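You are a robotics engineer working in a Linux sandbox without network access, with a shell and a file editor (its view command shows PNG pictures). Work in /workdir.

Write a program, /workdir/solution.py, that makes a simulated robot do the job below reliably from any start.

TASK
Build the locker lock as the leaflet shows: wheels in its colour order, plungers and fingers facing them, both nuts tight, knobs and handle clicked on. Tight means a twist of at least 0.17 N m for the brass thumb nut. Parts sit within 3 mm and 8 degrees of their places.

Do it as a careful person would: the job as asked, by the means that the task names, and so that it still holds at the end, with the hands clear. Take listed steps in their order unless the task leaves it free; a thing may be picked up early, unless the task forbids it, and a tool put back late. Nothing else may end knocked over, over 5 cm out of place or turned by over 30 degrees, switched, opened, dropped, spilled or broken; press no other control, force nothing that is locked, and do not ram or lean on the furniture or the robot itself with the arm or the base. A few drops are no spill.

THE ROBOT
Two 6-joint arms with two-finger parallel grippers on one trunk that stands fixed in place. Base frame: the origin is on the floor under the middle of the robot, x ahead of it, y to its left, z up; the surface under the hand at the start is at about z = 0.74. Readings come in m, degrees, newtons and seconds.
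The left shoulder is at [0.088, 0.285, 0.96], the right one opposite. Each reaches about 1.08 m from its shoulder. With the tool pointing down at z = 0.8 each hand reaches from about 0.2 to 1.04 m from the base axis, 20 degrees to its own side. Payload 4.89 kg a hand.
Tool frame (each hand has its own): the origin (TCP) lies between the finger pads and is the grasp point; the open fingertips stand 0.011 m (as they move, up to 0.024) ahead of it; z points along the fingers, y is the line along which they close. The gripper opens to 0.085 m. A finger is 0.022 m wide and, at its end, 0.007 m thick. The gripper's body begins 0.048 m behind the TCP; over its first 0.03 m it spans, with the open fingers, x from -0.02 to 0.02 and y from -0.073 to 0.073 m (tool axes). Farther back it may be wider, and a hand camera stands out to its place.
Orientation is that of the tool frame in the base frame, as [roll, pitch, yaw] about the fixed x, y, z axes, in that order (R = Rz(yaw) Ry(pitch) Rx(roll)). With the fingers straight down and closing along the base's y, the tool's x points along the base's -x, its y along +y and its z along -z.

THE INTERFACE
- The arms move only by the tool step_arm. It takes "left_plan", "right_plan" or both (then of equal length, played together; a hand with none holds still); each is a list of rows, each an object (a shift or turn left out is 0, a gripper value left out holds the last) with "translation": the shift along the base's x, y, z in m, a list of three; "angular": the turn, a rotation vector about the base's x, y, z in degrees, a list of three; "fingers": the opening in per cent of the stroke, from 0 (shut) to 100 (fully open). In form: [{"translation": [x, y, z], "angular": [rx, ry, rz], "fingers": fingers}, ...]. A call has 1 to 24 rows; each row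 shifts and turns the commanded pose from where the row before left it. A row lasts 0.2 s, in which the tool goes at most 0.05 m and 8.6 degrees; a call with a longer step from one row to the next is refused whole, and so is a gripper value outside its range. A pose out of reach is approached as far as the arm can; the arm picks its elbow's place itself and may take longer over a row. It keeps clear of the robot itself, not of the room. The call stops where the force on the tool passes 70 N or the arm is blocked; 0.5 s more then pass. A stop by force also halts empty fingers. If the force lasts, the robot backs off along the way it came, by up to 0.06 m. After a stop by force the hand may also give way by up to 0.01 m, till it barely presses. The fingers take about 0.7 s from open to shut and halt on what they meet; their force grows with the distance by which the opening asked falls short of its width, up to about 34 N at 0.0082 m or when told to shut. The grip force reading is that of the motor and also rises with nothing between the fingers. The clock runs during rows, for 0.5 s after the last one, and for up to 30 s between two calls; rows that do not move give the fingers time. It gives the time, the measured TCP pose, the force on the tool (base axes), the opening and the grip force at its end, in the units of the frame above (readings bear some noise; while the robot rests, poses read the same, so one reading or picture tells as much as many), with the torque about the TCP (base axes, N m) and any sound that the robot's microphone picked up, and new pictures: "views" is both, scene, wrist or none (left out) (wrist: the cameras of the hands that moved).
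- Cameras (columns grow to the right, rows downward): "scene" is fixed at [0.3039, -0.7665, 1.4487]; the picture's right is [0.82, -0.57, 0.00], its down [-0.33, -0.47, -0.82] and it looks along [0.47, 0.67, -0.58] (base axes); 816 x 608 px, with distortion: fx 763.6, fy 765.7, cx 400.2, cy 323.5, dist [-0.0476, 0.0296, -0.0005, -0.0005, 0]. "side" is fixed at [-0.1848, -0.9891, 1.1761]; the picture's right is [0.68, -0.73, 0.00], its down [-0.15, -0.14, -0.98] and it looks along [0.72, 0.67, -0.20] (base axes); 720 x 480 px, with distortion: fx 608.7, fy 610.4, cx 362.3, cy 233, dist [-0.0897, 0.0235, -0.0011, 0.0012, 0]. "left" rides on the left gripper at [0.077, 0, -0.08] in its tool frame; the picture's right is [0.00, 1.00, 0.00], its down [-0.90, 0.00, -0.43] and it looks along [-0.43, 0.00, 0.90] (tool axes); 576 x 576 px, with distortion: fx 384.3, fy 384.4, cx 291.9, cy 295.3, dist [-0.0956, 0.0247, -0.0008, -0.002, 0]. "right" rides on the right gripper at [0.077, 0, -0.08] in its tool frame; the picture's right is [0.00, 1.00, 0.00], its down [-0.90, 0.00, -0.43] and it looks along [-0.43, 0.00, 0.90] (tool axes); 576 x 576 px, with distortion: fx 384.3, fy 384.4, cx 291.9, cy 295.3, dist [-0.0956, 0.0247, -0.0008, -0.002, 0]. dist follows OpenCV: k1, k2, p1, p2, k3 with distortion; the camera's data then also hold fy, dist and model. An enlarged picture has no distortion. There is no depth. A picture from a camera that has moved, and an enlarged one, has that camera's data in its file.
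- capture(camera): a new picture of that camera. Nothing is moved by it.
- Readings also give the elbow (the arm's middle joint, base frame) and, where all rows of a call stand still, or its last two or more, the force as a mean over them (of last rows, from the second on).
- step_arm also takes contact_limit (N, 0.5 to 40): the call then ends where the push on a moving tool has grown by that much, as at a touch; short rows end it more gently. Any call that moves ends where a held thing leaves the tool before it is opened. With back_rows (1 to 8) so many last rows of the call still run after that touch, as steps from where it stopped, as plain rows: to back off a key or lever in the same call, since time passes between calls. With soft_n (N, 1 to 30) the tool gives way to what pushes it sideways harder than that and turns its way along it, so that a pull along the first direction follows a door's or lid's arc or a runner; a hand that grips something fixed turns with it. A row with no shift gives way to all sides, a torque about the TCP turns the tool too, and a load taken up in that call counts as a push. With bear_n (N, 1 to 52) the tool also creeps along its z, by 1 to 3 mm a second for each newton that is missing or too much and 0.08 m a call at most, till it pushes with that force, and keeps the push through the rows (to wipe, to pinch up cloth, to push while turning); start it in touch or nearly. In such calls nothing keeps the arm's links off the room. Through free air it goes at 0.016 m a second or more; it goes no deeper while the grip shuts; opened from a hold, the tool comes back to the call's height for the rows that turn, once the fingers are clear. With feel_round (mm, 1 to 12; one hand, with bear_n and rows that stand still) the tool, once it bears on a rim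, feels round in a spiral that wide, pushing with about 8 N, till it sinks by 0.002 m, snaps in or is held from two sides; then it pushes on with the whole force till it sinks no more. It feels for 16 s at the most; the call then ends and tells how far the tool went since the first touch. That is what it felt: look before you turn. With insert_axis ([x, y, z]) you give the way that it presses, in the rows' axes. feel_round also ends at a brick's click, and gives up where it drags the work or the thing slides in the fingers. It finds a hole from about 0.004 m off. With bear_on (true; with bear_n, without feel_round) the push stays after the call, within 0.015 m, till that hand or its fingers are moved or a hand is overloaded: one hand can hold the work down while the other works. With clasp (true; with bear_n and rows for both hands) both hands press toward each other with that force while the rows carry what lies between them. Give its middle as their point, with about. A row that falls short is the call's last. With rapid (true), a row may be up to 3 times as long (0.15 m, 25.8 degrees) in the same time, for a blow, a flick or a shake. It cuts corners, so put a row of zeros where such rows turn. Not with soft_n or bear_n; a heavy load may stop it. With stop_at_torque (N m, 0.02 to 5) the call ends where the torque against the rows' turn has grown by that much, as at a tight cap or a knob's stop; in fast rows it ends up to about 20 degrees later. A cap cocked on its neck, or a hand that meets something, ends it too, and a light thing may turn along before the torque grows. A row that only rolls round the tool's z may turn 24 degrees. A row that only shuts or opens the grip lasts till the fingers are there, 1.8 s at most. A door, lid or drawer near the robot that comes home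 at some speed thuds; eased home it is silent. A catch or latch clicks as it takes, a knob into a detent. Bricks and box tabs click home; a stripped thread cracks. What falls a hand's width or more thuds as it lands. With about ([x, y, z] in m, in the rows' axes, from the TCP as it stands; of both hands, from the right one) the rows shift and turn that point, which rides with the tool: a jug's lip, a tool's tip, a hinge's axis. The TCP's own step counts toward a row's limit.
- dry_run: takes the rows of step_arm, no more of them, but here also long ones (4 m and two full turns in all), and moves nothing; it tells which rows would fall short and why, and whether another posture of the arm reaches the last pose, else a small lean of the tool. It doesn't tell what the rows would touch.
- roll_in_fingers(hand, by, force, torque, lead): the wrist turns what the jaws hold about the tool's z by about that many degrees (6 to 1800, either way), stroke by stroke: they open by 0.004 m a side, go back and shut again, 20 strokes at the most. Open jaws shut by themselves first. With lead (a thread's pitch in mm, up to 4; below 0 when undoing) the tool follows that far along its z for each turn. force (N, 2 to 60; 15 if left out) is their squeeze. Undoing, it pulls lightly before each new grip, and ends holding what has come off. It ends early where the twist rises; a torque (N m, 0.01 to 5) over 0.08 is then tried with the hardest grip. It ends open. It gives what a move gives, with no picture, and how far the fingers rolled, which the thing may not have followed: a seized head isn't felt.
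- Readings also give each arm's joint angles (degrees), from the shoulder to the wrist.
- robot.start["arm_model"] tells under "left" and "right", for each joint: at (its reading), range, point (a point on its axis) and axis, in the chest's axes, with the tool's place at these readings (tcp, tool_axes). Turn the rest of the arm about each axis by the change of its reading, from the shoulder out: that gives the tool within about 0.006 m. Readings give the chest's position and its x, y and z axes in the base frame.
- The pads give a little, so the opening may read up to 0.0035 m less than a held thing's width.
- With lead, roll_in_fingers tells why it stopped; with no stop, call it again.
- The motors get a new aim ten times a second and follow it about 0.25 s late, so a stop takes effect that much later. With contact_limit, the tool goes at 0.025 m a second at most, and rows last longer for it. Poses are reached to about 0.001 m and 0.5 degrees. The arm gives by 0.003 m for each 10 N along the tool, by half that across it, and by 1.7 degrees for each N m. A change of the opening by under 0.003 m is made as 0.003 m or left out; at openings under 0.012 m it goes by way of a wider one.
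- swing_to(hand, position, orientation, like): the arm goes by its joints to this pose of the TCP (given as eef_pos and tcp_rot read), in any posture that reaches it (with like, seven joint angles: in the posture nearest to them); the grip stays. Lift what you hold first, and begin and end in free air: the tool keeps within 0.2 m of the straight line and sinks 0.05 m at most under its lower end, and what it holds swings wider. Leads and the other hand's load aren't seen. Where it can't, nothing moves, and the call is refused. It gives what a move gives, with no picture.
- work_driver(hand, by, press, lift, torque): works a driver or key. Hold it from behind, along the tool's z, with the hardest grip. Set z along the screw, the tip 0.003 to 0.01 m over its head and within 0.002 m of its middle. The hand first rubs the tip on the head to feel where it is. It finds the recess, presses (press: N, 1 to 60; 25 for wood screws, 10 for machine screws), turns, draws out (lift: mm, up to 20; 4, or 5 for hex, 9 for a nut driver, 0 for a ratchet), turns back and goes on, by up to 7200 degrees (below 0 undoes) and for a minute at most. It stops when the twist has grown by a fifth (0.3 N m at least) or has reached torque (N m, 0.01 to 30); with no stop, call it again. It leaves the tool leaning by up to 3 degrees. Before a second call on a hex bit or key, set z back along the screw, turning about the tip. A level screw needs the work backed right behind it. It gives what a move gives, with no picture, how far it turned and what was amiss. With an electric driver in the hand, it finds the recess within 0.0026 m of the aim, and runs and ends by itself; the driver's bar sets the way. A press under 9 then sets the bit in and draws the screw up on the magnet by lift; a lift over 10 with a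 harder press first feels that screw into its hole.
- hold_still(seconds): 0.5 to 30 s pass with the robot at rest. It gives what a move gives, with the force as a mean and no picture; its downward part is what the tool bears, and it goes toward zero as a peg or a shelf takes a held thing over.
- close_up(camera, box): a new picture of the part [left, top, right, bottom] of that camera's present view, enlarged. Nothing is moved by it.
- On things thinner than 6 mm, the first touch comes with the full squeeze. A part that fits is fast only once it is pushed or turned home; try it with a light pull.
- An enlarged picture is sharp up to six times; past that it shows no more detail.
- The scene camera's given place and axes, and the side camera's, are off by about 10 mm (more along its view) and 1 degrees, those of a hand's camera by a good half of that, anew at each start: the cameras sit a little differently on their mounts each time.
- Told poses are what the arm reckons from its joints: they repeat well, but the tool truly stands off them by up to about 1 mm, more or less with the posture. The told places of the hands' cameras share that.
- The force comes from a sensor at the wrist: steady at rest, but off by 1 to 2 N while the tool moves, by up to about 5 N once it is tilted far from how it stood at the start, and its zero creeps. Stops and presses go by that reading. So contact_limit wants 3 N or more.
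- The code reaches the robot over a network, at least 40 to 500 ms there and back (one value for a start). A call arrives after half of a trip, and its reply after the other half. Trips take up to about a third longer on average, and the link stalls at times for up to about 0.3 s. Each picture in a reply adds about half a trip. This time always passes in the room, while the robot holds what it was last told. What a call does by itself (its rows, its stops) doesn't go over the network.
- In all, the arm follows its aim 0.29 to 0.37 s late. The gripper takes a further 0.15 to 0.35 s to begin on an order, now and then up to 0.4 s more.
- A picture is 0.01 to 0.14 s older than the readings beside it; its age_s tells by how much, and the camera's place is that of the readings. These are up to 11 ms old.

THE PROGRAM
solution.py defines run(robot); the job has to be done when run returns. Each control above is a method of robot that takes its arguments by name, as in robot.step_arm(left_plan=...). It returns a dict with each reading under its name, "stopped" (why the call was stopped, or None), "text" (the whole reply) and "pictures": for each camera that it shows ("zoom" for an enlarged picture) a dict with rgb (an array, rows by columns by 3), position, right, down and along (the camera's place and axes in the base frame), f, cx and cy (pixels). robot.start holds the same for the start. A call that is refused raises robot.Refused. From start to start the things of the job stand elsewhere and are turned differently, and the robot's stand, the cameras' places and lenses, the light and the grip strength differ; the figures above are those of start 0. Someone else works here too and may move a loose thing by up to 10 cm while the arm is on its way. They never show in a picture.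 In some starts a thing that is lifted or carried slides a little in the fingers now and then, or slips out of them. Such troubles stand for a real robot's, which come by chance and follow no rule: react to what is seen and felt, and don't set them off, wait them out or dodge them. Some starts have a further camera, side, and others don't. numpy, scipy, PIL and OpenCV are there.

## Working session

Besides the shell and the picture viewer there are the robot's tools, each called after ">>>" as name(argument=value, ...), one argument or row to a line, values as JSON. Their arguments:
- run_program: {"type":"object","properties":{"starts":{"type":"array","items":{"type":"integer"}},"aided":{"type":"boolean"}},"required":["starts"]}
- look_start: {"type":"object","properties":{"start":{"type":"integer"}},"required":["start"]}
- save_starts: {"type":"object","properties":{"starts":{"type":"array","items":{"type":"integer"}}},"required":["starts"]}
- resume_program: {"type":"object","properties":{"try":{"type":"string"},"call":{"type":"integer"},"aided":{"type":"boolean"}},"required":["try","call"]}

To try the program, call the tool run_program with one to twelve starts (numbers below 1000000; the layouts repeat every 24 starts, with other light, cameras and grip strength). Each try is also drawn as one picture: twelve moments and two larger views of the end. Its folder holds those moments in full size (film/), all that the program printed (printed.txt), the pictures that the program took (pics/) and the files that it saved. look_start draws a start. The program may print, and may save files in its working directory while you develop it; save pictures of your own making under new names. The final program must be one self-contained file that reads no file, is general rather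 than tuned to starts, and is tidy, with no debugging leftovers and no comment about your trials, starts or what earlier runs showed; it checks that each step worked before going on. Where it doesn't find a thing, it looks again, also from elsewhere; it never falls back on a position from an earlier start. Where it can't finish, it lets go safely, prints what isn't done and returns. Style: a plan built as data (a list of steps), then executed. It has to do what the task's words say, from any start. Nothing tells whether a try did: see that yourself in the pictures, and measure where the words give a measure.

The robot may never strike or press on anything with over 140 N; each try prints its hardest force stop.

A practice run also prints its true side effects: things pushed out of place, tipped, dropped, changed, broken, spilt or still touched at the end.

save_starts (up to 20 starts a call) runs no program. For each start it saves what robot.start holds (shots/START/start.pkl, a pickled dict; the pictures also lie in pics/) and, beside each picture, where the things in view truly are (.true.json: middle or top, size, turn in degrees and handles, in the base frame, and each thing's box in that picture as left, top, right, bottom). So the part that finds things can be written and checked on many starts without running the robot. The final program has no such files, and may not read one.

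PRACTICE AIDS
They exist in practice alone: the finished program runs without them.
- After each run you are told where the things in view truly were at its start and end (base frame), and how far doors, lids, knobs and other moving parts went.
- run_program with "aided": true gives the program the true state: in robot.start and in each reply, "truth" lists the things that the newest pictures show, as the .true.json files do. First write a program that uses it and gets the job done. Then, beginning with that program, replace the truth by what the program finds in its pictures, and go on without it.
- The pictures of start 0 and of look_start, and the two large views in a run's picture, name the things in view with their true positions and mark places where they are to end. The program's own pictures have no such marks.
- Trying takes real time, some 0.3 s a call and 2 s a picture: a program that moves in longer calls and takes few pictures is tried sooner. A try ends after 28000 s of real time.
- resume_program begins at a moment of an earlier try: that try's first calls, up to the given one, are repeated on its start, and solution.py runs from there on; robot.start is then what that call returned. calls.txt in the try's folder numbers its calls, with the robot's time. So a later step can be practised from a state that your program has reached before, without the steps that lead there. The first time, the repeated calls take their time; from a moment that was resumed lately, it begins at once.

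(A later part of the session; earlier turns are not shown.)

>>> run_program(
  starts=[0],
  aided=true,
)

```text
start 0: the program ran to its end; ended at 12 s after 15 calls; force stops 0; side effects: none; picture: runs/003_start0/film.png
truly, at the start (base frame, m): white collar middle [0.735, 0.241, 0.744], turned -50.0 degrees; red code wheel middle [0.962, 0.026, 0.755], turned -15.0 degrees; green click spring middle [0.578, 0.215, 0.749], turned -82.0 degrees; white collar middle [0.882, 0.288, 0.744], turned 13.0 degrees; yellow code wheel middle [0.932, 0.471, 0.755], turned 73.0 degrees; green click spring middle [0.678, 0.145, 0.749], turned -75.0 degrees; white collar middle [0.786, 0.337, 0.744], turned 170.0 degrees; blue code wheel middle [0.977, 0.115, 0.755], turned 93.0 degrees; green click spring middle [1.0, 0.205, 0.749], turned -115.0 degrees; brass fence bar middle [1.036, 0.368, 0.747], turned 110.0 degrees; steel latch cam middle [0.846, -0.479, 0.76], turned 4.0 degrees; orange spacer middle [0.669, 0.051, 0.75], turned -67.0 degrees; orange spacer middle [0.618, -0.216, 0.75], turned 5.0 degrees; teal lock cover middle [0.958, -0.205, 0.757], turned -104.0 degrees; black number knob middle [0.717, -0.023, 0.75], turned 3.0 degrees; black number knob middle [0.612, -0.09, 0.75], turned -93.0 degrees
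truly, at the end (base frame, m): white collar middle [0.735, 0.241, 0.744], turned -50.0 degrees; red code wheel middle [0.962, 0.026, 0.755], turned -15.0 degrees; green click spring middle [0.578, 0.215, 0.749], turned -82.0 degrees; white collar middle [0.882, 0.288, 0.744], turned 13.0 degrees; yellow code wheel middle [0.932, 0.471, 0.755], turned 73.0 degrees; green click spring middle [0.678, 0.145, 0.749], turned -75.0 degrees; white collar middle [0.786, 0.337, 0.744], turned 170.0 degrees; blue code wheel middle [0.977, 0.115, 0.755], turned 93.0 degrees; green click spring middle [1.0, 0.205, 0.749], turned -115.0 degrees; brass fence bar middle [1.036, 0.368, 0.747], turned 110.0 degrees; steel latch cam middle [0.846, -0.479, 0.76], turned 4.0 degrees; orange spacer middle [0.669, 0.051, 0.75], turned -67.0 degrees; orange spacer middle [0.618, -0.216, 0.75], turned 5.0 degrees; teal lock cover middle [0.958, -0.205, 0.757], turned -104.0 degrees; black number knob middle [0.717, -0.023, 0.75], turned 3.0 degrees; black number knob middle [0.612, -0.09, 0.75], turned -93.0 degrees
_top_z': [0.74, 0.76]}, {'name': 'black number knob', 'centre': [0.612, -0.09, 0.75], 'size': [0.026, 0.026, 0.02], 'yaw': -93.0, 'tilt': 0, 'foot_top_z': [0.74, 0.76]}]
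[{'name': 'white collar', 'centre': [0.735, 0.241, 0.744], 'size': [0.018, 0.018, 0.009], 'yaw': -50.0, 'tilt': 0, 'foot_top_z': [0.74, 0.749]}, {'name': 'red code wheel', 'centre': [0.962, 0.026, 0.755], 'size': [0.038, 0.038, 0.03], 'yaw': -15.0, 'tilt': 0, 'foot_top_z': [0.74, 0.77]}, {'name': 'green click spring', 'centre': [0.578, 0.215, 0.749], 'size': [0.016, 0.021, 0.018], 'yaw': -82.0, 'tilt': 0, 'foot_top_z': [0.74, 0.758]}, {'name': 'white collar', 'centre': [0.882, 0.288, 0.744], 'size': [0.018, 0.018, 0.009], 'yaw': 13.0, 'tilt': 0, 'foot_top_z': [0.74, 0.749]}, {'name': 'yellow code wheel', 'centre': [0.932, 0.471, 0.755], 'size': [0.038, 0.038, 0.03], 'yaw': 73.0, 'tilt': 0, 'foot_top_z': [0.74, 0.77]}, {'name': 'green click spring', 'centre': [0.678, 0.145, 0.749], 'size': [0.016, 0.021, 0.018], 'yaw': -75.0, 'tilt': 0, 'foot_top_z': [0.74, 0.758]}, {'name': 'white collar', 'centre': [0.786, 0.337, 0.744], 'size': [0.018, 0.018, 0.009], 'yaw': 170.0, 'tilt': 0, 'foot_top_z': [0.74, 0.749]}, {'name': 'blue code wheel', 'centre': [0.977, 0.115, 0.755], 'size': [0.038, 0.038, 0.03], 'yaw': 93.0, 'tilt': 0, 'foot_top_z': [0.74, 0.77]}, {'name': 'green click spring', 'centre': [1.0, 0.205, 0.749], 'size': [0.016, 0.021, 0.018], 'yaw': -115.0, 'tilt': 0, 'foot_top_z': [0.74, 0.758]}, {'name': 'brass fence bar', 'centre': [1.036, 0.368, 0.747], 'size': [0.184, 0.022, 0.014], 'yaw': 110.0, 'tilt': 0, 'foot_top_z': [0.74, 0.754]}, {'name': 'steel latch cam', 'centre': [0.846, -0.479, 0.76], 'size': [0.026, 0.074, 0.039], 'yaw': 4.0, 'tilt': 0, 'foot_top_z': [0.74, 0.779]}, {'name': 'orange spacer', 'centre': [0.669, 0.051, 0.75], 'size': [0.018, 0.018, 0.02], 'yaw': -67.0, 'tilt': 0, 'foot_top_z': [0.74, 0.76]}, {'name': 'orange spacer', 'centre': [0.618, -0.216,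 0.75], 'size': [0.018, 0.018, 0.02], 'yaw': 5.0, 'tilt': 0, 'foot_top_z': [0.74, 0.76]}, {'name': 'teal lock cover', 'centre': [0.958, -0.205, 0.757], 'size': [0.326, 0.056, 0.006], 'yaw': -104.0, 'tilt': 0, 'foot_top_z': [0.754, 0.76]}, {'name': 'black number knob', 'centre': [0.717, -0.023, 0.75], 'size': [0.026, 0.026, 0.02], 'yaw': 3.0, 'tilt': 0, 'foot_top_z': [0.74, 0.76]}, {'name': 'black number knob', 'centre': [0.612, -0.09, 0.75], 'size': [0.026, 0.026, 0.02], 'yaw': -93.0, 'tilt': 0, 'foot_top_z': [0.74, 0.76]}]
```

```bash
cd /workdir; ls -R runs/003_start0; cut -c1-400 runs/003_start0/printed.txt | grep -v "^\[{'name"; cat runs/003_start0/calls.txt | cut -c1-200
```

```text
runs/003_start0:
calls.txt
film
film.png
pics
printed.txt
solution.py

runs/003_start0/film:
00_0s.png
01_0s.png
02_7s.png
03_7s.png
04_7s.png
05_7s.png
06_12s.png
07_12s.png
08_12s.png
09_12s.png
10_12s.png
11_12s.png

runs/003_start0/pics:
000_left.json
000_left.png
000_right.json
000_right.png
000_scene.json
000_scene.png
000_side.json
000_side.png
001_right.json
001_right.png
002_zoom.json
002_zoom.png
003_zoom.json
003_zoom.png
004_zoom.json
004_zoom.png
005_zoom.json
005_zoom.png
006_zoom.json
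006_zoom.png
007_zoom.json
007_zoom.png
008_zoom.json
008_zoom.png
009_right.json
009_right.png
011_right.json
011_right.png
012_zoom.json
012_zoom.png
013_zoom.json
013_zoom.png
014_zoom.json
014_zoom.png
015_right.json
015_right.png
017_zoom.json
017_zoom.png
move right [0.9067 0.     1.0892] -> [0.906, -0.0011, 1.0902] [-179.8, 29.9, -179.9] None 5.57 3.6
clock: 3.6
left_eef_pos: [0.6259, 0.4021, 1.0481]
left_tcp_rot: [180.0, 0.0, 180.0]
left_ft_force: [-0.1, -0.3, 0.3]
left_moment: [0.06, -0.03, -0.03]
left_grip_width: 0.0851
left_finger_force: 0.0
left_joint angles: [-11.9, 9.3, 0.0, 93.9, 103.1, 90.0, -11.9]
left_elbow: [0.1281, 0.4271, 1.379]
right_eef_pos: [0.906, -0.0011, 1.0902]
right_tcp_rot: [-179.8, 29.9, -179.9]
right_ft_force: [0.1, 1.0, -1.7]
right_moment: [-0.09, -0.11, -0.07]
right_grip_width: 0.0851
right_finger_force: 0.0
right_joint angles: [20.8, 55.6, 0.0, 26.7, 110.5, 100.3, 18.1]
right_elbow: [0.385, -0.2891, 1.2001]
right joints allow a turn about the tool's z of: [150.0, -190.0]
chest position: [0.0, -0.0001, 0.9598]
chest axes: [[1.0, 0.0, 0.0], [0.0, 1.0, 0.0], [0.0, 0.0, 1.0]]
dict_keys(['stopped', 'text', 'clock', 'left_eef_pos', 'left_tcp_rot', 'left_ft_force', 'left_moment', 'left_grip_width', 'left_finger_force', 'left_joint angles', 'left_elbow', 'right_eef_pos', 'right_tcp_rot', 'right_ft_force', 'right_moment', 'right_grip_width', 'right_finger_force', 'right_joint angles', 'right_elbow', "right joints allow a turn about the tool's z of", 'chest position', 'chest
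1.43 times; it has an f, cx and cy of its own 1.5013818740844727
{'position': array([ 0.7998, -0.0015,  1.1213]), 'right': array([-1.0e-04,  1.0e+00, -3.2e-03]), 'down': array([0.5673, 0.0027, 0.8235]), 'along': array([ 0.8235, -0.0018, -0.5673]), 'f': 549.9, 'cx': 292.6, 'cy': 298.8, 'age_s': 0.052, 'rgb': (576, 576, 3)}
move right [0.8851 0.05   0.9746] -> [0.9025, 0.0061, 1.0719] [179.9, 22.2, -180.0] None 3.86 6.7
move right [0.827 0.05  0.9  ] -> [0.8262, 0.0503, 0.9008] [179.8, 0.3, 179.9] None 4.39 8.5
move right [ 0.857 -0.47   0.87 ] -> [0.8585, -0.4711, 0.8693] [-179.8, -0.2, 180.0] None 4.45 12.2
1 3.6 s step_arm
2 3.8 s close_up
3 3.9 s close_up
4 4.0 s close_up
5 4.2 s close_up
6 4.3 s close_up
7 4.4 s close_up
8 4.6 s close_up
9 6.7 s step_arm
10 8.5 s step_arm
11 8.6 s close_up
12 8.7 s close_up
13 8.9 s close_up
14 12.2 s step_arm
15 12.3 s close_up
```

View /workdir/runs/003_start0/film.png

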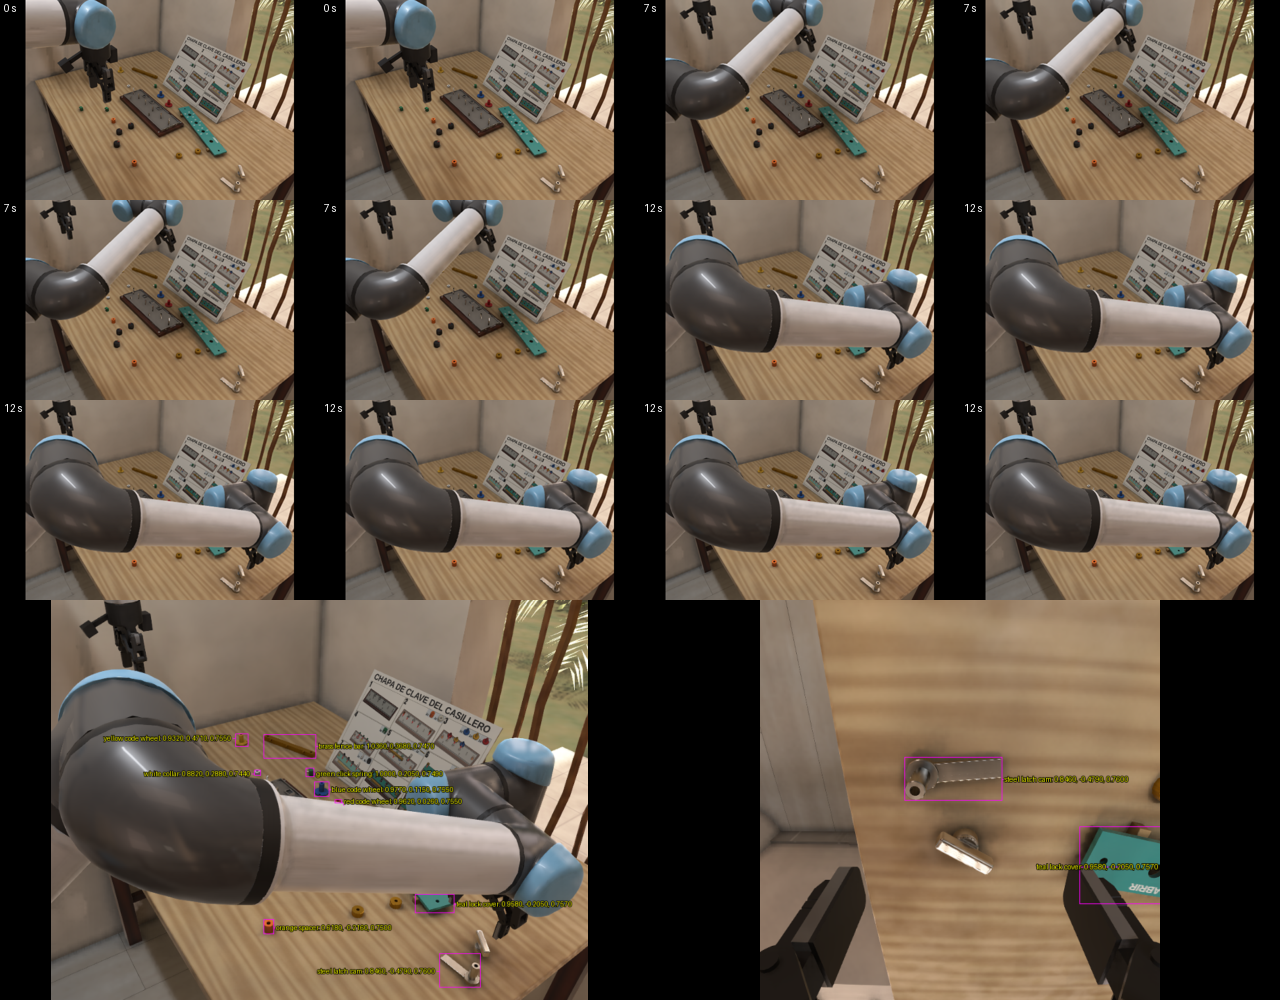

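```bash
cd /workdir; cat > tmp/mont.py <<'E'
import sys
from PIL import Image
def mont(files,out,cols,scale=1.0):
    ims=[Image.open(f).convert('RGB') for f in files]
    if scale<0: ims=[i.rotate(180) for i in ims]; scale=-scale
    ims=[i.resize((int(i.width*scale),int(i.height*scale)),Image.LANCZOS) for i in ims]
    w=max(i.width for i in ims);h=max(i.height for i in ims)
    rows=(len(ims)+cols-1)//cols
    M=Image.new('RGB',(w*cols,h*rows))
    for k,i in enumerate(ims): M.paste(i,((k%cols)*w,(k//cols)*h))
    M.save(out)
if __name__=='__main__':
    mont(sys.argv[4:],sys.argv[1],int(sys.argv[2]),float(sys.argv[3]))
E
P=runs/003_start0/pics; python3 tmp/mont.py tmp/m1.png 3 -1 $P/001_right.png $P/00{2,3,4,5,6,7,8}_zoom.png;  python3 tmp/mont.py tmp/m2.png 3 -1 $P/011_right.png $P/01{4,3,2}_zoom.png $P/015_right.png $P/017_zoom.png
```

```text
(no output)
```

View /workdir/tmp/m1.png

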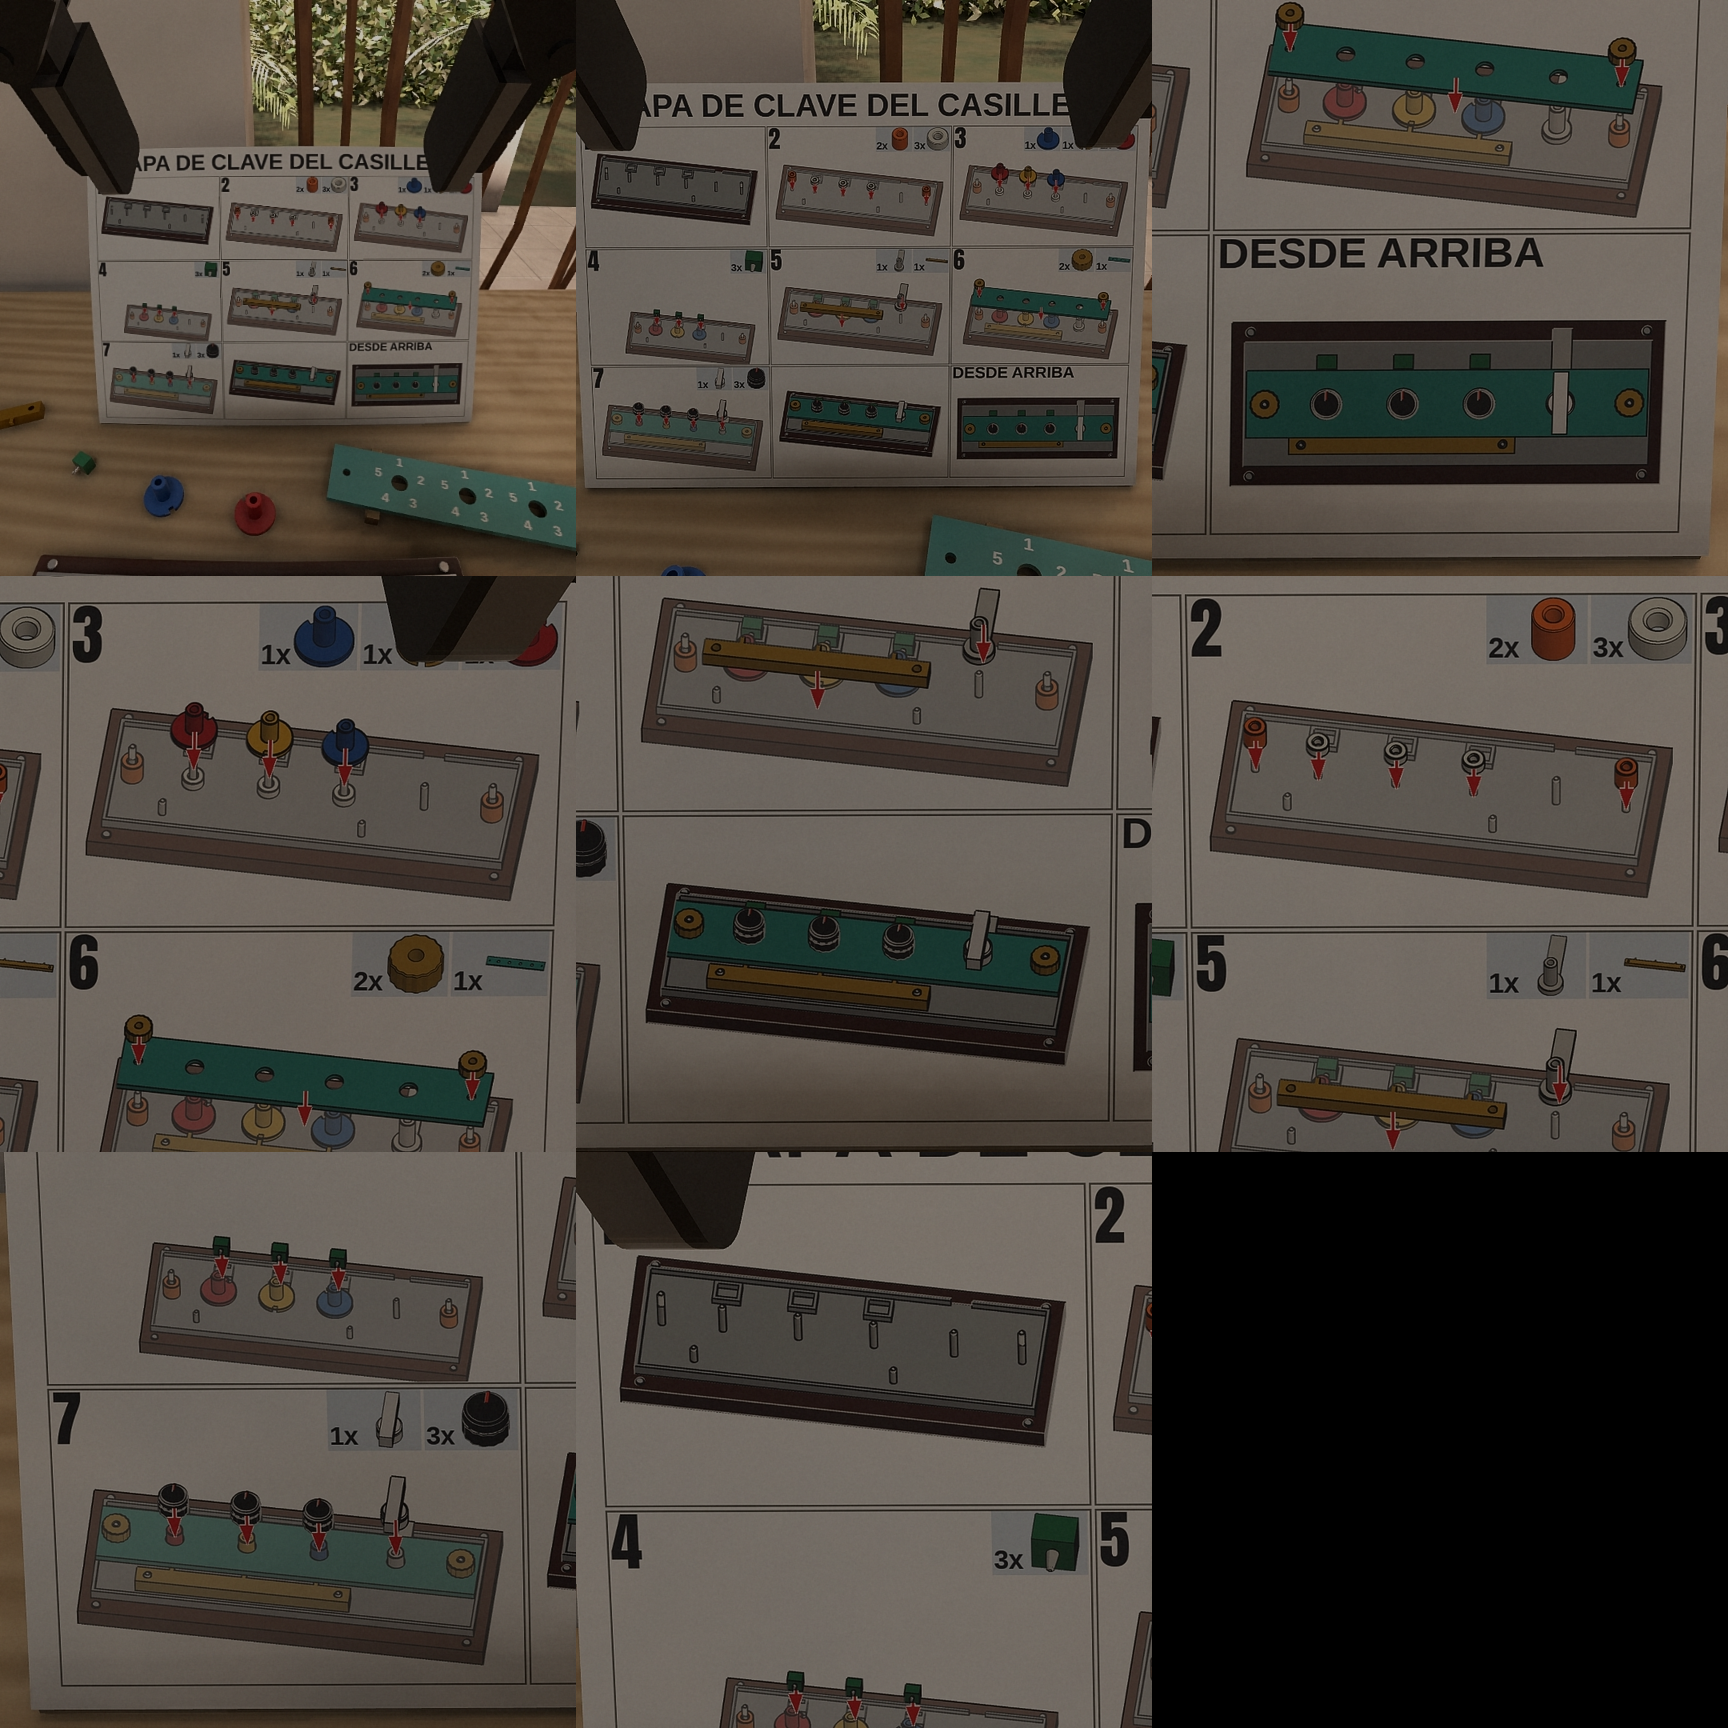

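View /workdir/tmp/m2.png

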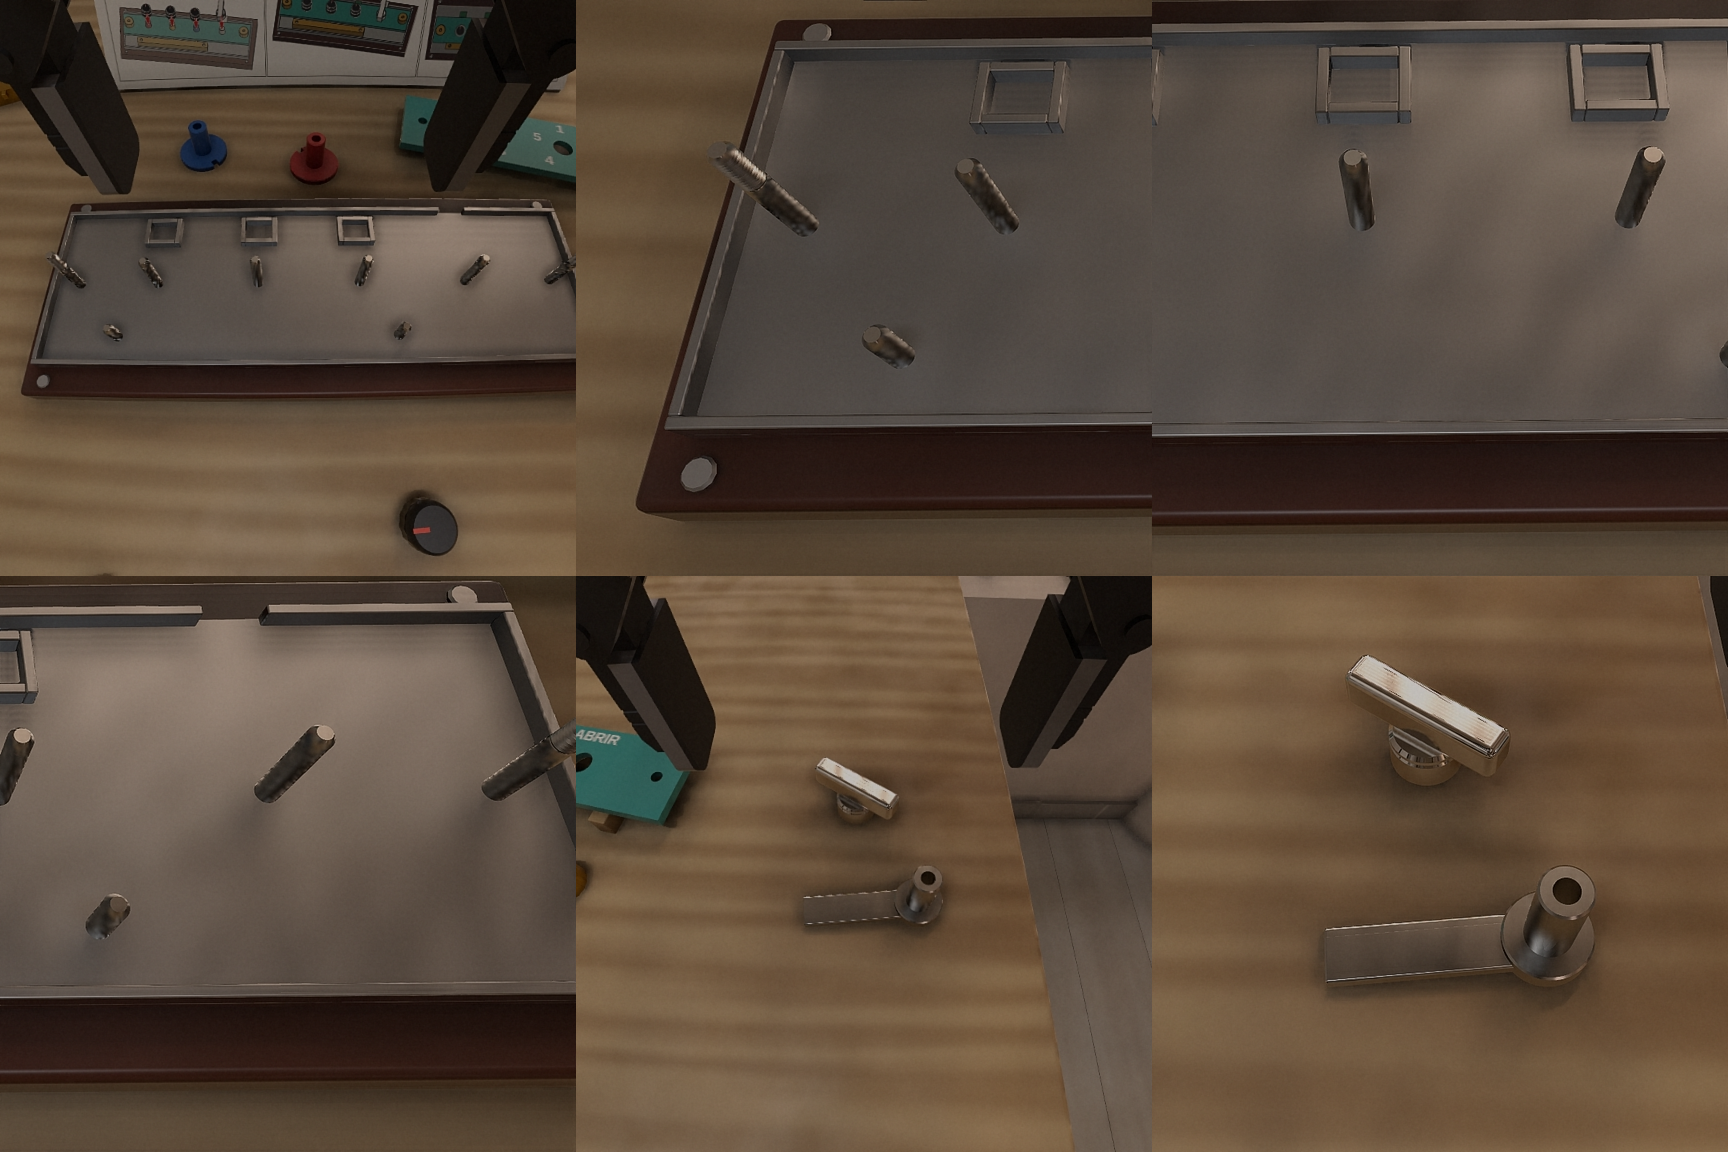

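```bash
cd /workdir; python3 tmp/mont.py tmp/m1.png 3 0.8 shots/{12,13,14,15,16,17}/pics/000_scene.png;python3 tmp/mont.py tmp/m2.png 3 0.8 shots/{18,19,20,21,22,23}/pics/000_scene.png
python3 - <<'E'
import json,glob,pickle
import numpy as np
from collections import defaultdict
D=defaultdict(list)
for s in range(24):
    d=pickle.load(open(f'shots/{s}/start.pkl','rb'))
    p=d['pictures']
    print(s,d['left_eef_pos'],d['right_eef_pos'],d['left_tcp_rot'],d['chest position'],[ (c,p[c]['f'],p[c]['rgb'].shape[:2]) for c in p], np.round(p['left']['position']-d['left_eef_pos'],4), p['left']['along'])
    for t in json.load(open(f'shots/{s}/pics/000_scene.true.json'))['things']:
        D[t['name']].append(t['centre']+[t['yaw']]+t['size']+t['foot_top_z'])
for k,v in D.items():
    v=np.array(v);print(k,len(v),'\n  ',v.min(0),'\n  ',v.max(0))
E
```

```text
0 [0.6259, 0.4021, 1.0481] [0.5266, -0.1925, 1.0794] [180.0, 0.0, 180.0] [0.0, -0.0001, 0.9598] [('scene', 763.6, (608, 816)), ('right', 384.3, (576, 576)), ('left', 384.3, (576, 576)), ('side', 608.7, (480, 720))] [-0.077  -0.0003  0.0803] [ 4.311e-01 -4.000e-04 -9.023e-01]
1 [0.6414, 0.3099, 1.0567] [0.5859, -0.1302, 1.0929] [180.0, 0.0, 180.0] [0.0, -0.0001, 0.96] [('scene', 645.3, (608, 816)), ('right', 384.3, (576, 576)), ('left', 384.3, (576, 576)), ('side', 608.7, (480, 720))] [-0.0766 -0.0003  0.0803] [ 0.4302 -0.0017 -0.9028]
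2 [0.5468, 0.259, 1.0365] [0.6317, -0.3238, 1.0875] [179.9, 0.0, 179.8] [-0.0002, 0.0002, 0.9602] [('scene', 502.0, (608, 816)), ('right', 384.3, (576, 576)), ('left', 384.3, (576, 576)), ('side', 559.8, (480, 720))] [-0.0765  0.0004  0.0802] [ 0.4287 -0.0012 -0.9034]
3 [0.6038, 0.3179, 1.0665] [0.5303, -0.1832, 1.0812] [-180.0, 0.0, 179.9] [-0.0001, 0.0, 0.96] [('scene', 805.6, (608, 816)), ('right', 384.3, (576, 576)), ('left', 384.3, (576, 576)), ('side', 549.8, (480, 720))] [-0.0774  0.      0.0801] [ 4.308e-01 -1.000e-04 -9.024e-01]
4 [0.4936, 0.2663, 1.0997] [0.6285, -0.1832, 1.0404] [-180.0, 0.0, -180.0] [0.0, -0.0002, 0.9601] [('scene', 718.5, (608, 816)), ('right', 384.3, (576, 576)), ('left', 384.3, (576, 576)), ('side', 608.7, (480, 720))] [-0.0774 -0.0001  0.0804] [ 4.313e-01 -3.000e-04 -9.022e-01]
5 [0.5116, 0.2298, 1.0783] [0.5232, -0.2011, 1.1028] [180.0, 0.0, -180.0] [0.0, -0.0002, 0.9601] [('scene', 585.9, (608, 816)), ('right', 384.3, (576, 576)), ('left', 384.3, (576, 576)), ('side', 608.7, (480, 720))] [-0.0769  0.0003  0.0801] [ 4.324e-01  1.000e-04 -9.017e-01]
6 [0.6363, 0.3973, 1.0743] [0.5501, -0.1079, 1.0574] [-180.0, 0.0, -180.0] [-0.0001, 0.0, 0.96] [('scene', 645.8, (608, 816)), ('right', 384.3, (576, 576)), ('left', 384.3, (576, 576)), ('side', 608.7, (480, 720))] [-0.077   0.0003  0.0802] [ 4.314e-01  2.000e-04 -9.022e-01]
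7 [0.5039, 0.2456, 1.0749] [0.6559, -0.3285, 1.0415] [-180.0, 0.0, 180.0] [-0.0001, 0.0001, 0.96] [('scene', 805.6, (608, 816)), ('right', 384.3, (576, 576)), ('left', 384.3, (576, 576)), ('side', 568.8, (480, 720))] [-0.0758  0.0004  0.0784] [ 4.289e-01  3.000e-04 -9.034e-01]
8 [0.5288, 0.2713, 1.0643] [0.5271, -0.1909, 1.096] [180.0, 0.0, 179.9] [-0.0, 0.0, 0.9601] [('scene', 531.9, (608, 816)), ('right', 384.3, (576, 576)), ('left', 384.3, (576, 576)), ('side', 502.7, (480, 720))] [-0.0756 -0.0003  0.0778] [ 0.4314 -0.003  -0.9022]
9 [0.5242, 0.2003, 1.0652] [0.5189, -0.2113, 1.0518] [-179.9, 0.1, -180.0] [-0.0, 0.0, 0.9599] [('scene', 604.2, (608, 816)), ('right', 384.3, (576, 576)), ('left', 384.3, (576, 576)), ('side', 546.1, (480, 720))] [-0.0768 -0.0001  0.0802] [ 0.4325 -0.0012 -0.9016]
10 [0.4859, 0.2796, 1.0997] [0.6483, -0.1613, 1.0305] [-180.0, 0.0, 180.0] [-0.0, 0.0, 0.9599] [('scene', 805.6, (608, 816)), ('right', 384.3, (576, 576)), ('left', 384.3, (576, 576)), ('side', 566.7, (480, 720))] [-0.0764  0.0001  0.0799] [ 0.4307  0.     -0.9025]
11 [0.5929, 0.3659, 1.0157] [0.6465, -0.1476, 1.0455] [180.0, 0.0, 180.0] [-0.0001, 0.0, 0.96] [('scene', 591.2, (608, 816)), ('right', 384.3, (576, 576)), ('left', 384.3, (576, 576)), ('side', 608.7, (480, 720))] [-0.0772 -0.0001  0.0802] [ 4.301e-01  8.000e-04 -9.028e-01]
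12 [0.4933, 0.2663, 1.0484] [0.5853, -0.2146, 1.102] [180.0, 0.0, 180.0] [0.0001, 0.0001, 0.9601] [('scene', 564.6, (608, 816)), ('right', 384.3, (576, 576)), ('left', 384.3, (576, 576)), ('side', 583.2, (480, 720))] [-0.0772  0.0002  0.0802] [ 0.4321 -0.0016 -0.9018]
13 [0.5543, 0.3717, 1.0891] [0.5421, -0.1437, 1.0096] [-179.9, -0.1, -180.0] [-0.0001, 0.0001, 0.9601] [('scene', 588.6, (608, 816)), ('right', 384.3, (576, 576)), ('left', 384.3, (576, 576)), ('side', 608.7, (480, 720))] [-0.0768 -0.0001  0.0805] [ 0.4294 -0.0018 -0.9032]
14 [0.5355, 0.3309, 1.0175] [0.6681, -0.2893, 1.0821] [-180.0, 0.0, -180.0] [0.0001, 0.0001, 0.9601] [('scene', 674.0, (608, 816)), ('right', 384.3, (576, 576)), ('left', 384.3, (576, 576)), ('side', 518.1, (480, 720))] [-0.0771  0.0004  0.0804] [ 4.302e-01 -1.000e-04 -9.027e-01]
15 [0.5266, 0.2978, 1.0324] [0.622, -0.3051, 1.05] [180.0, 0.0, 179.9] [-0.0001, -0.0001, 0.96] [('scene', 653.7, (608, 816)), ('right', 384.3, (576, 576)), ('left', 384.3, (576, 576)), ('side', 608.7, (480, 720))] [-0.0767  0.0001  0.08  ] [ 4.298e-01 -7.000e-04 -9.029e-01]
16 [0.6046, 0.2883, 1.0912] [0.5985, -0.2095, 1.0279] [-180.0, 0.1, 180.0] [-0.0, -0.0, 0.96] [('scene', 769.4, (608, 816)), ('right', 384.3, (576, 576)), ('left', 384.3, (576, 576)), ('side', 522.4, (480, 720))] [-0.0766  0.0002  0.0803] [ 4.307e-01 -4.000e-04 -9.024e-01]
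17 [0.5158, 0.2198, 1.0349] [0.6005, -0.207, 1.0952] [180.0, 0.0, 180.0] [-0.0002, -0.0, 0.96] [('scene', 647.9, (608, 816)), ('right', 384.3, (576, 576)), ('left', 384.3, (576, 576)), ('side', 608.7, (480, 720))] [-0.0773  0.0003  0.0801] [ 4.297e-01 -6.000e-04 -9.029e-01]
18 [0.636, 0.313, 1.0147] [0.5375, -0.1599, 1.0847] [-179.9, 0.1, -179.9] [-0.0, 0.0, 0.9599] [('scene', 784.6, (608, 816)), ('right', 384.3, (576, 576)), ('left', 384.3, (576, 576)), ('side', 524.5, (480, 720))] [-0.0772  0.0005  0.0799] [ 4.317e-01 -8.000e-04 -9.020e-01]
19 [0.6558, 0.3703, 1.0424] [0.6116, -0.1933, 1.0068] [-180.0, 0.0, -180.0] [0.0, 0.0001, 0.9599] [('scene', 612.0, (608, 816)), ('right', 384.3, (576, 576)), ('left', 384.3, (576, 576)), ('side', 567.8, (480, 720))] [-0.0767  0.0001  0.0803] [ 4.306e-01  8.000e-04 -9.025e-01]
20 [0.6805, 0.4006, 1.0382] [0.5225, -0.2023, 1.0739] [-180.0, 0.0, 180.0] [-0.0001, 0.0002, 0.9599] [('scene', 707.4, (608, 816)), ('right', 384.3, (576, 576)), ('left', 384.3, (576, 576)), ('side', 608.2, (480, 720))] [-0.0772  0.0001  0.0803] [ 0.4293 -0.0019 -0.9032]
21 [0.5916, 0.3144, 1.0817] [0.5128, -0.2261, 1.0957] [-180.0, 0.1, -179.9] [-0.0, -0.0, 0.96] [('scene', 674.9, (608, 816)), ('right', 384.3, (576, 576)), ('left', 384.3, (576, 576)), ('side', 506.3, (480, 720))] [-0.0773  0.      0.0801] [ 0.4314 -0.     -0.9022]
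22 [0.5076, 0.2386, 1.098] [0.5205, -0.2072, 1.1021] [180.0, 0.0, -179.9] [0.0, 0.0002, 0.9601] [('scene', 714.0, (608, 816)), ('right', 384.3, (576, 576)), ('left', 384.3, (576, 576)), ('side', 608.7, (480, 720))] [-0.0765 -0.0001  0.0804] [ 0.4305  0.0035 -0.9026]
23 [0.5576, 0.2536, 1.0285] [0.5413, -0.1435, 1.0965] [-180.0, 0.0, 180.0] [-0.0, 0.0, 0.96] [('scene', 805.6, (608, 816)), ('right', 384.3, (576, 576)), ('left', 384.3, (576, 576)), ('side', 561.2, (480, 720))] [-0.0766 -0.0001  0.0801] [ 0.4307 -0.0011 -0.9025]
white collar 72 
   [ 5.91e-01 -4.00e-02  7.44e-01 -1.78e+02  1.80e-02  1.80e-02  9.00e-03
  7.40e-01  7.49e-01] 
   [1.105e+00 5.650e-01 7.440e-01 1.760e+02 1.800e-02 1.800e-02 9.000e-03
 7.400e-01 7.490e-01]
red code wheel 24 
   [ 6.62e-01  7.00e-03  7.55e-01 -1.77e+02  3.80e-02  3.80e-02  3.00e-02
  7.40e-01  7.70e-01] 
   [1.076e+00 5.350e-01 7.550e-01 1.800e+02 3.800e-02 3.800e-02 3.000e-02
 7.400e-01 7.700e-01]
green click spring 72 
   [ 5.78e-01 -5.70e-02  7.49e-01 -1.65e+02  1.60e-02  2.10e-02  1.80e-02
  7.40e-01  7.58e-01] 
   [1.098e+00 5.810e-01 7.490e-01 1.600e+02 1.600e-02 2.100e-02 1.800e-02
 7.400e-01 7.580e-01]
yellow code wheel 24 
   [ 5.77e-01  6.10e-02  7.55e-01 -1.63e+02  3.80e-02  3.80e-02  3.00e-02
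  7.40e-01  7.70e-01] 
   [1.037e+00 5.180e-01 7.550e-01 1.560e+02 3.800e-02 3.800e-02 3.000e-02
 7.400e-01 7.700e-01]
blue code wheel 24 
   [ 6.54e-01 -6.50e-02  7.55e-01 -1.74e+02  3.80e-02  3.80e-02  3.00e-02
  7.40e-01  7.70e-01] 
   [1.052e+00 5.720e-01 7.550e-01 1.570e+02 3.800e-02 3.800e-02 3.000e-02
 7.400e-01 7.700e-01]
brass fence bar 24 
   [ 6.34e-01  1.05e-01  7.47e-01 -1.70e+02  1.84e-01  2.20e-02  1.40e-02
  7.40e-01  7.54e-01] 
   [1.117e+00 5.790e-01 7.470e-01 1.760e+02 1.840e-01 2.200e-02 1.400e-02
 7.400e-01 7.540e-01]
steel latch cam 24 
   [ 5.71e-01 -4.79e-01  7.60e-01 -1.78e+02  2.60e-02  7.40e-02  3.90e-02
  7.40e-01  7.79e-01] 
   [1.001e+00 1.240e-01 7.600e-01 1.350e+02 2.600e-02 7.400e-02 3.900e-02
 7.400e-01 7.790e-01]
orange spacer 48 
   [ 6.01e-01 -4.75e-01  7.50e-01 -1.72e+02  1.80e-02  1.80e-02  2.00e-02
  7.40e-01  7.60e-01] 
   [1.063e+00 7.700e-02 7.500e-01 1.800e+02 1.800e-02 1.800e-02 2.000e-02
 7.400e-01 7.600e-01]
teal lock cover 24 
   [ 9.58e-01 -2.89e-01  7.57e-01 -1.04e+02  3.26e-01  5.60e-02  6.00e-03
  7.54e-01  7.60e-01] 
   [ 1.005e+00 -5.500e-02  7.570e-01 -8.300e+01  3.260e-01  5.600e-02
  6.000e-03  7.540e-01  7.600e-01]
black number knob 48 
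   [ 5.62e-01 -4.89e-01  7.50e-01 -1.68e+02  2.60e-02  2.60e-02  2.00e-02
  7.40e-01  7.60e-01] 
   [1.094e+00 1.810e-01 7.500e-01 1.700e+02 2.600e-02 2.600e-02 2.000e-02
 7.400e-01 7.600e-01]
```

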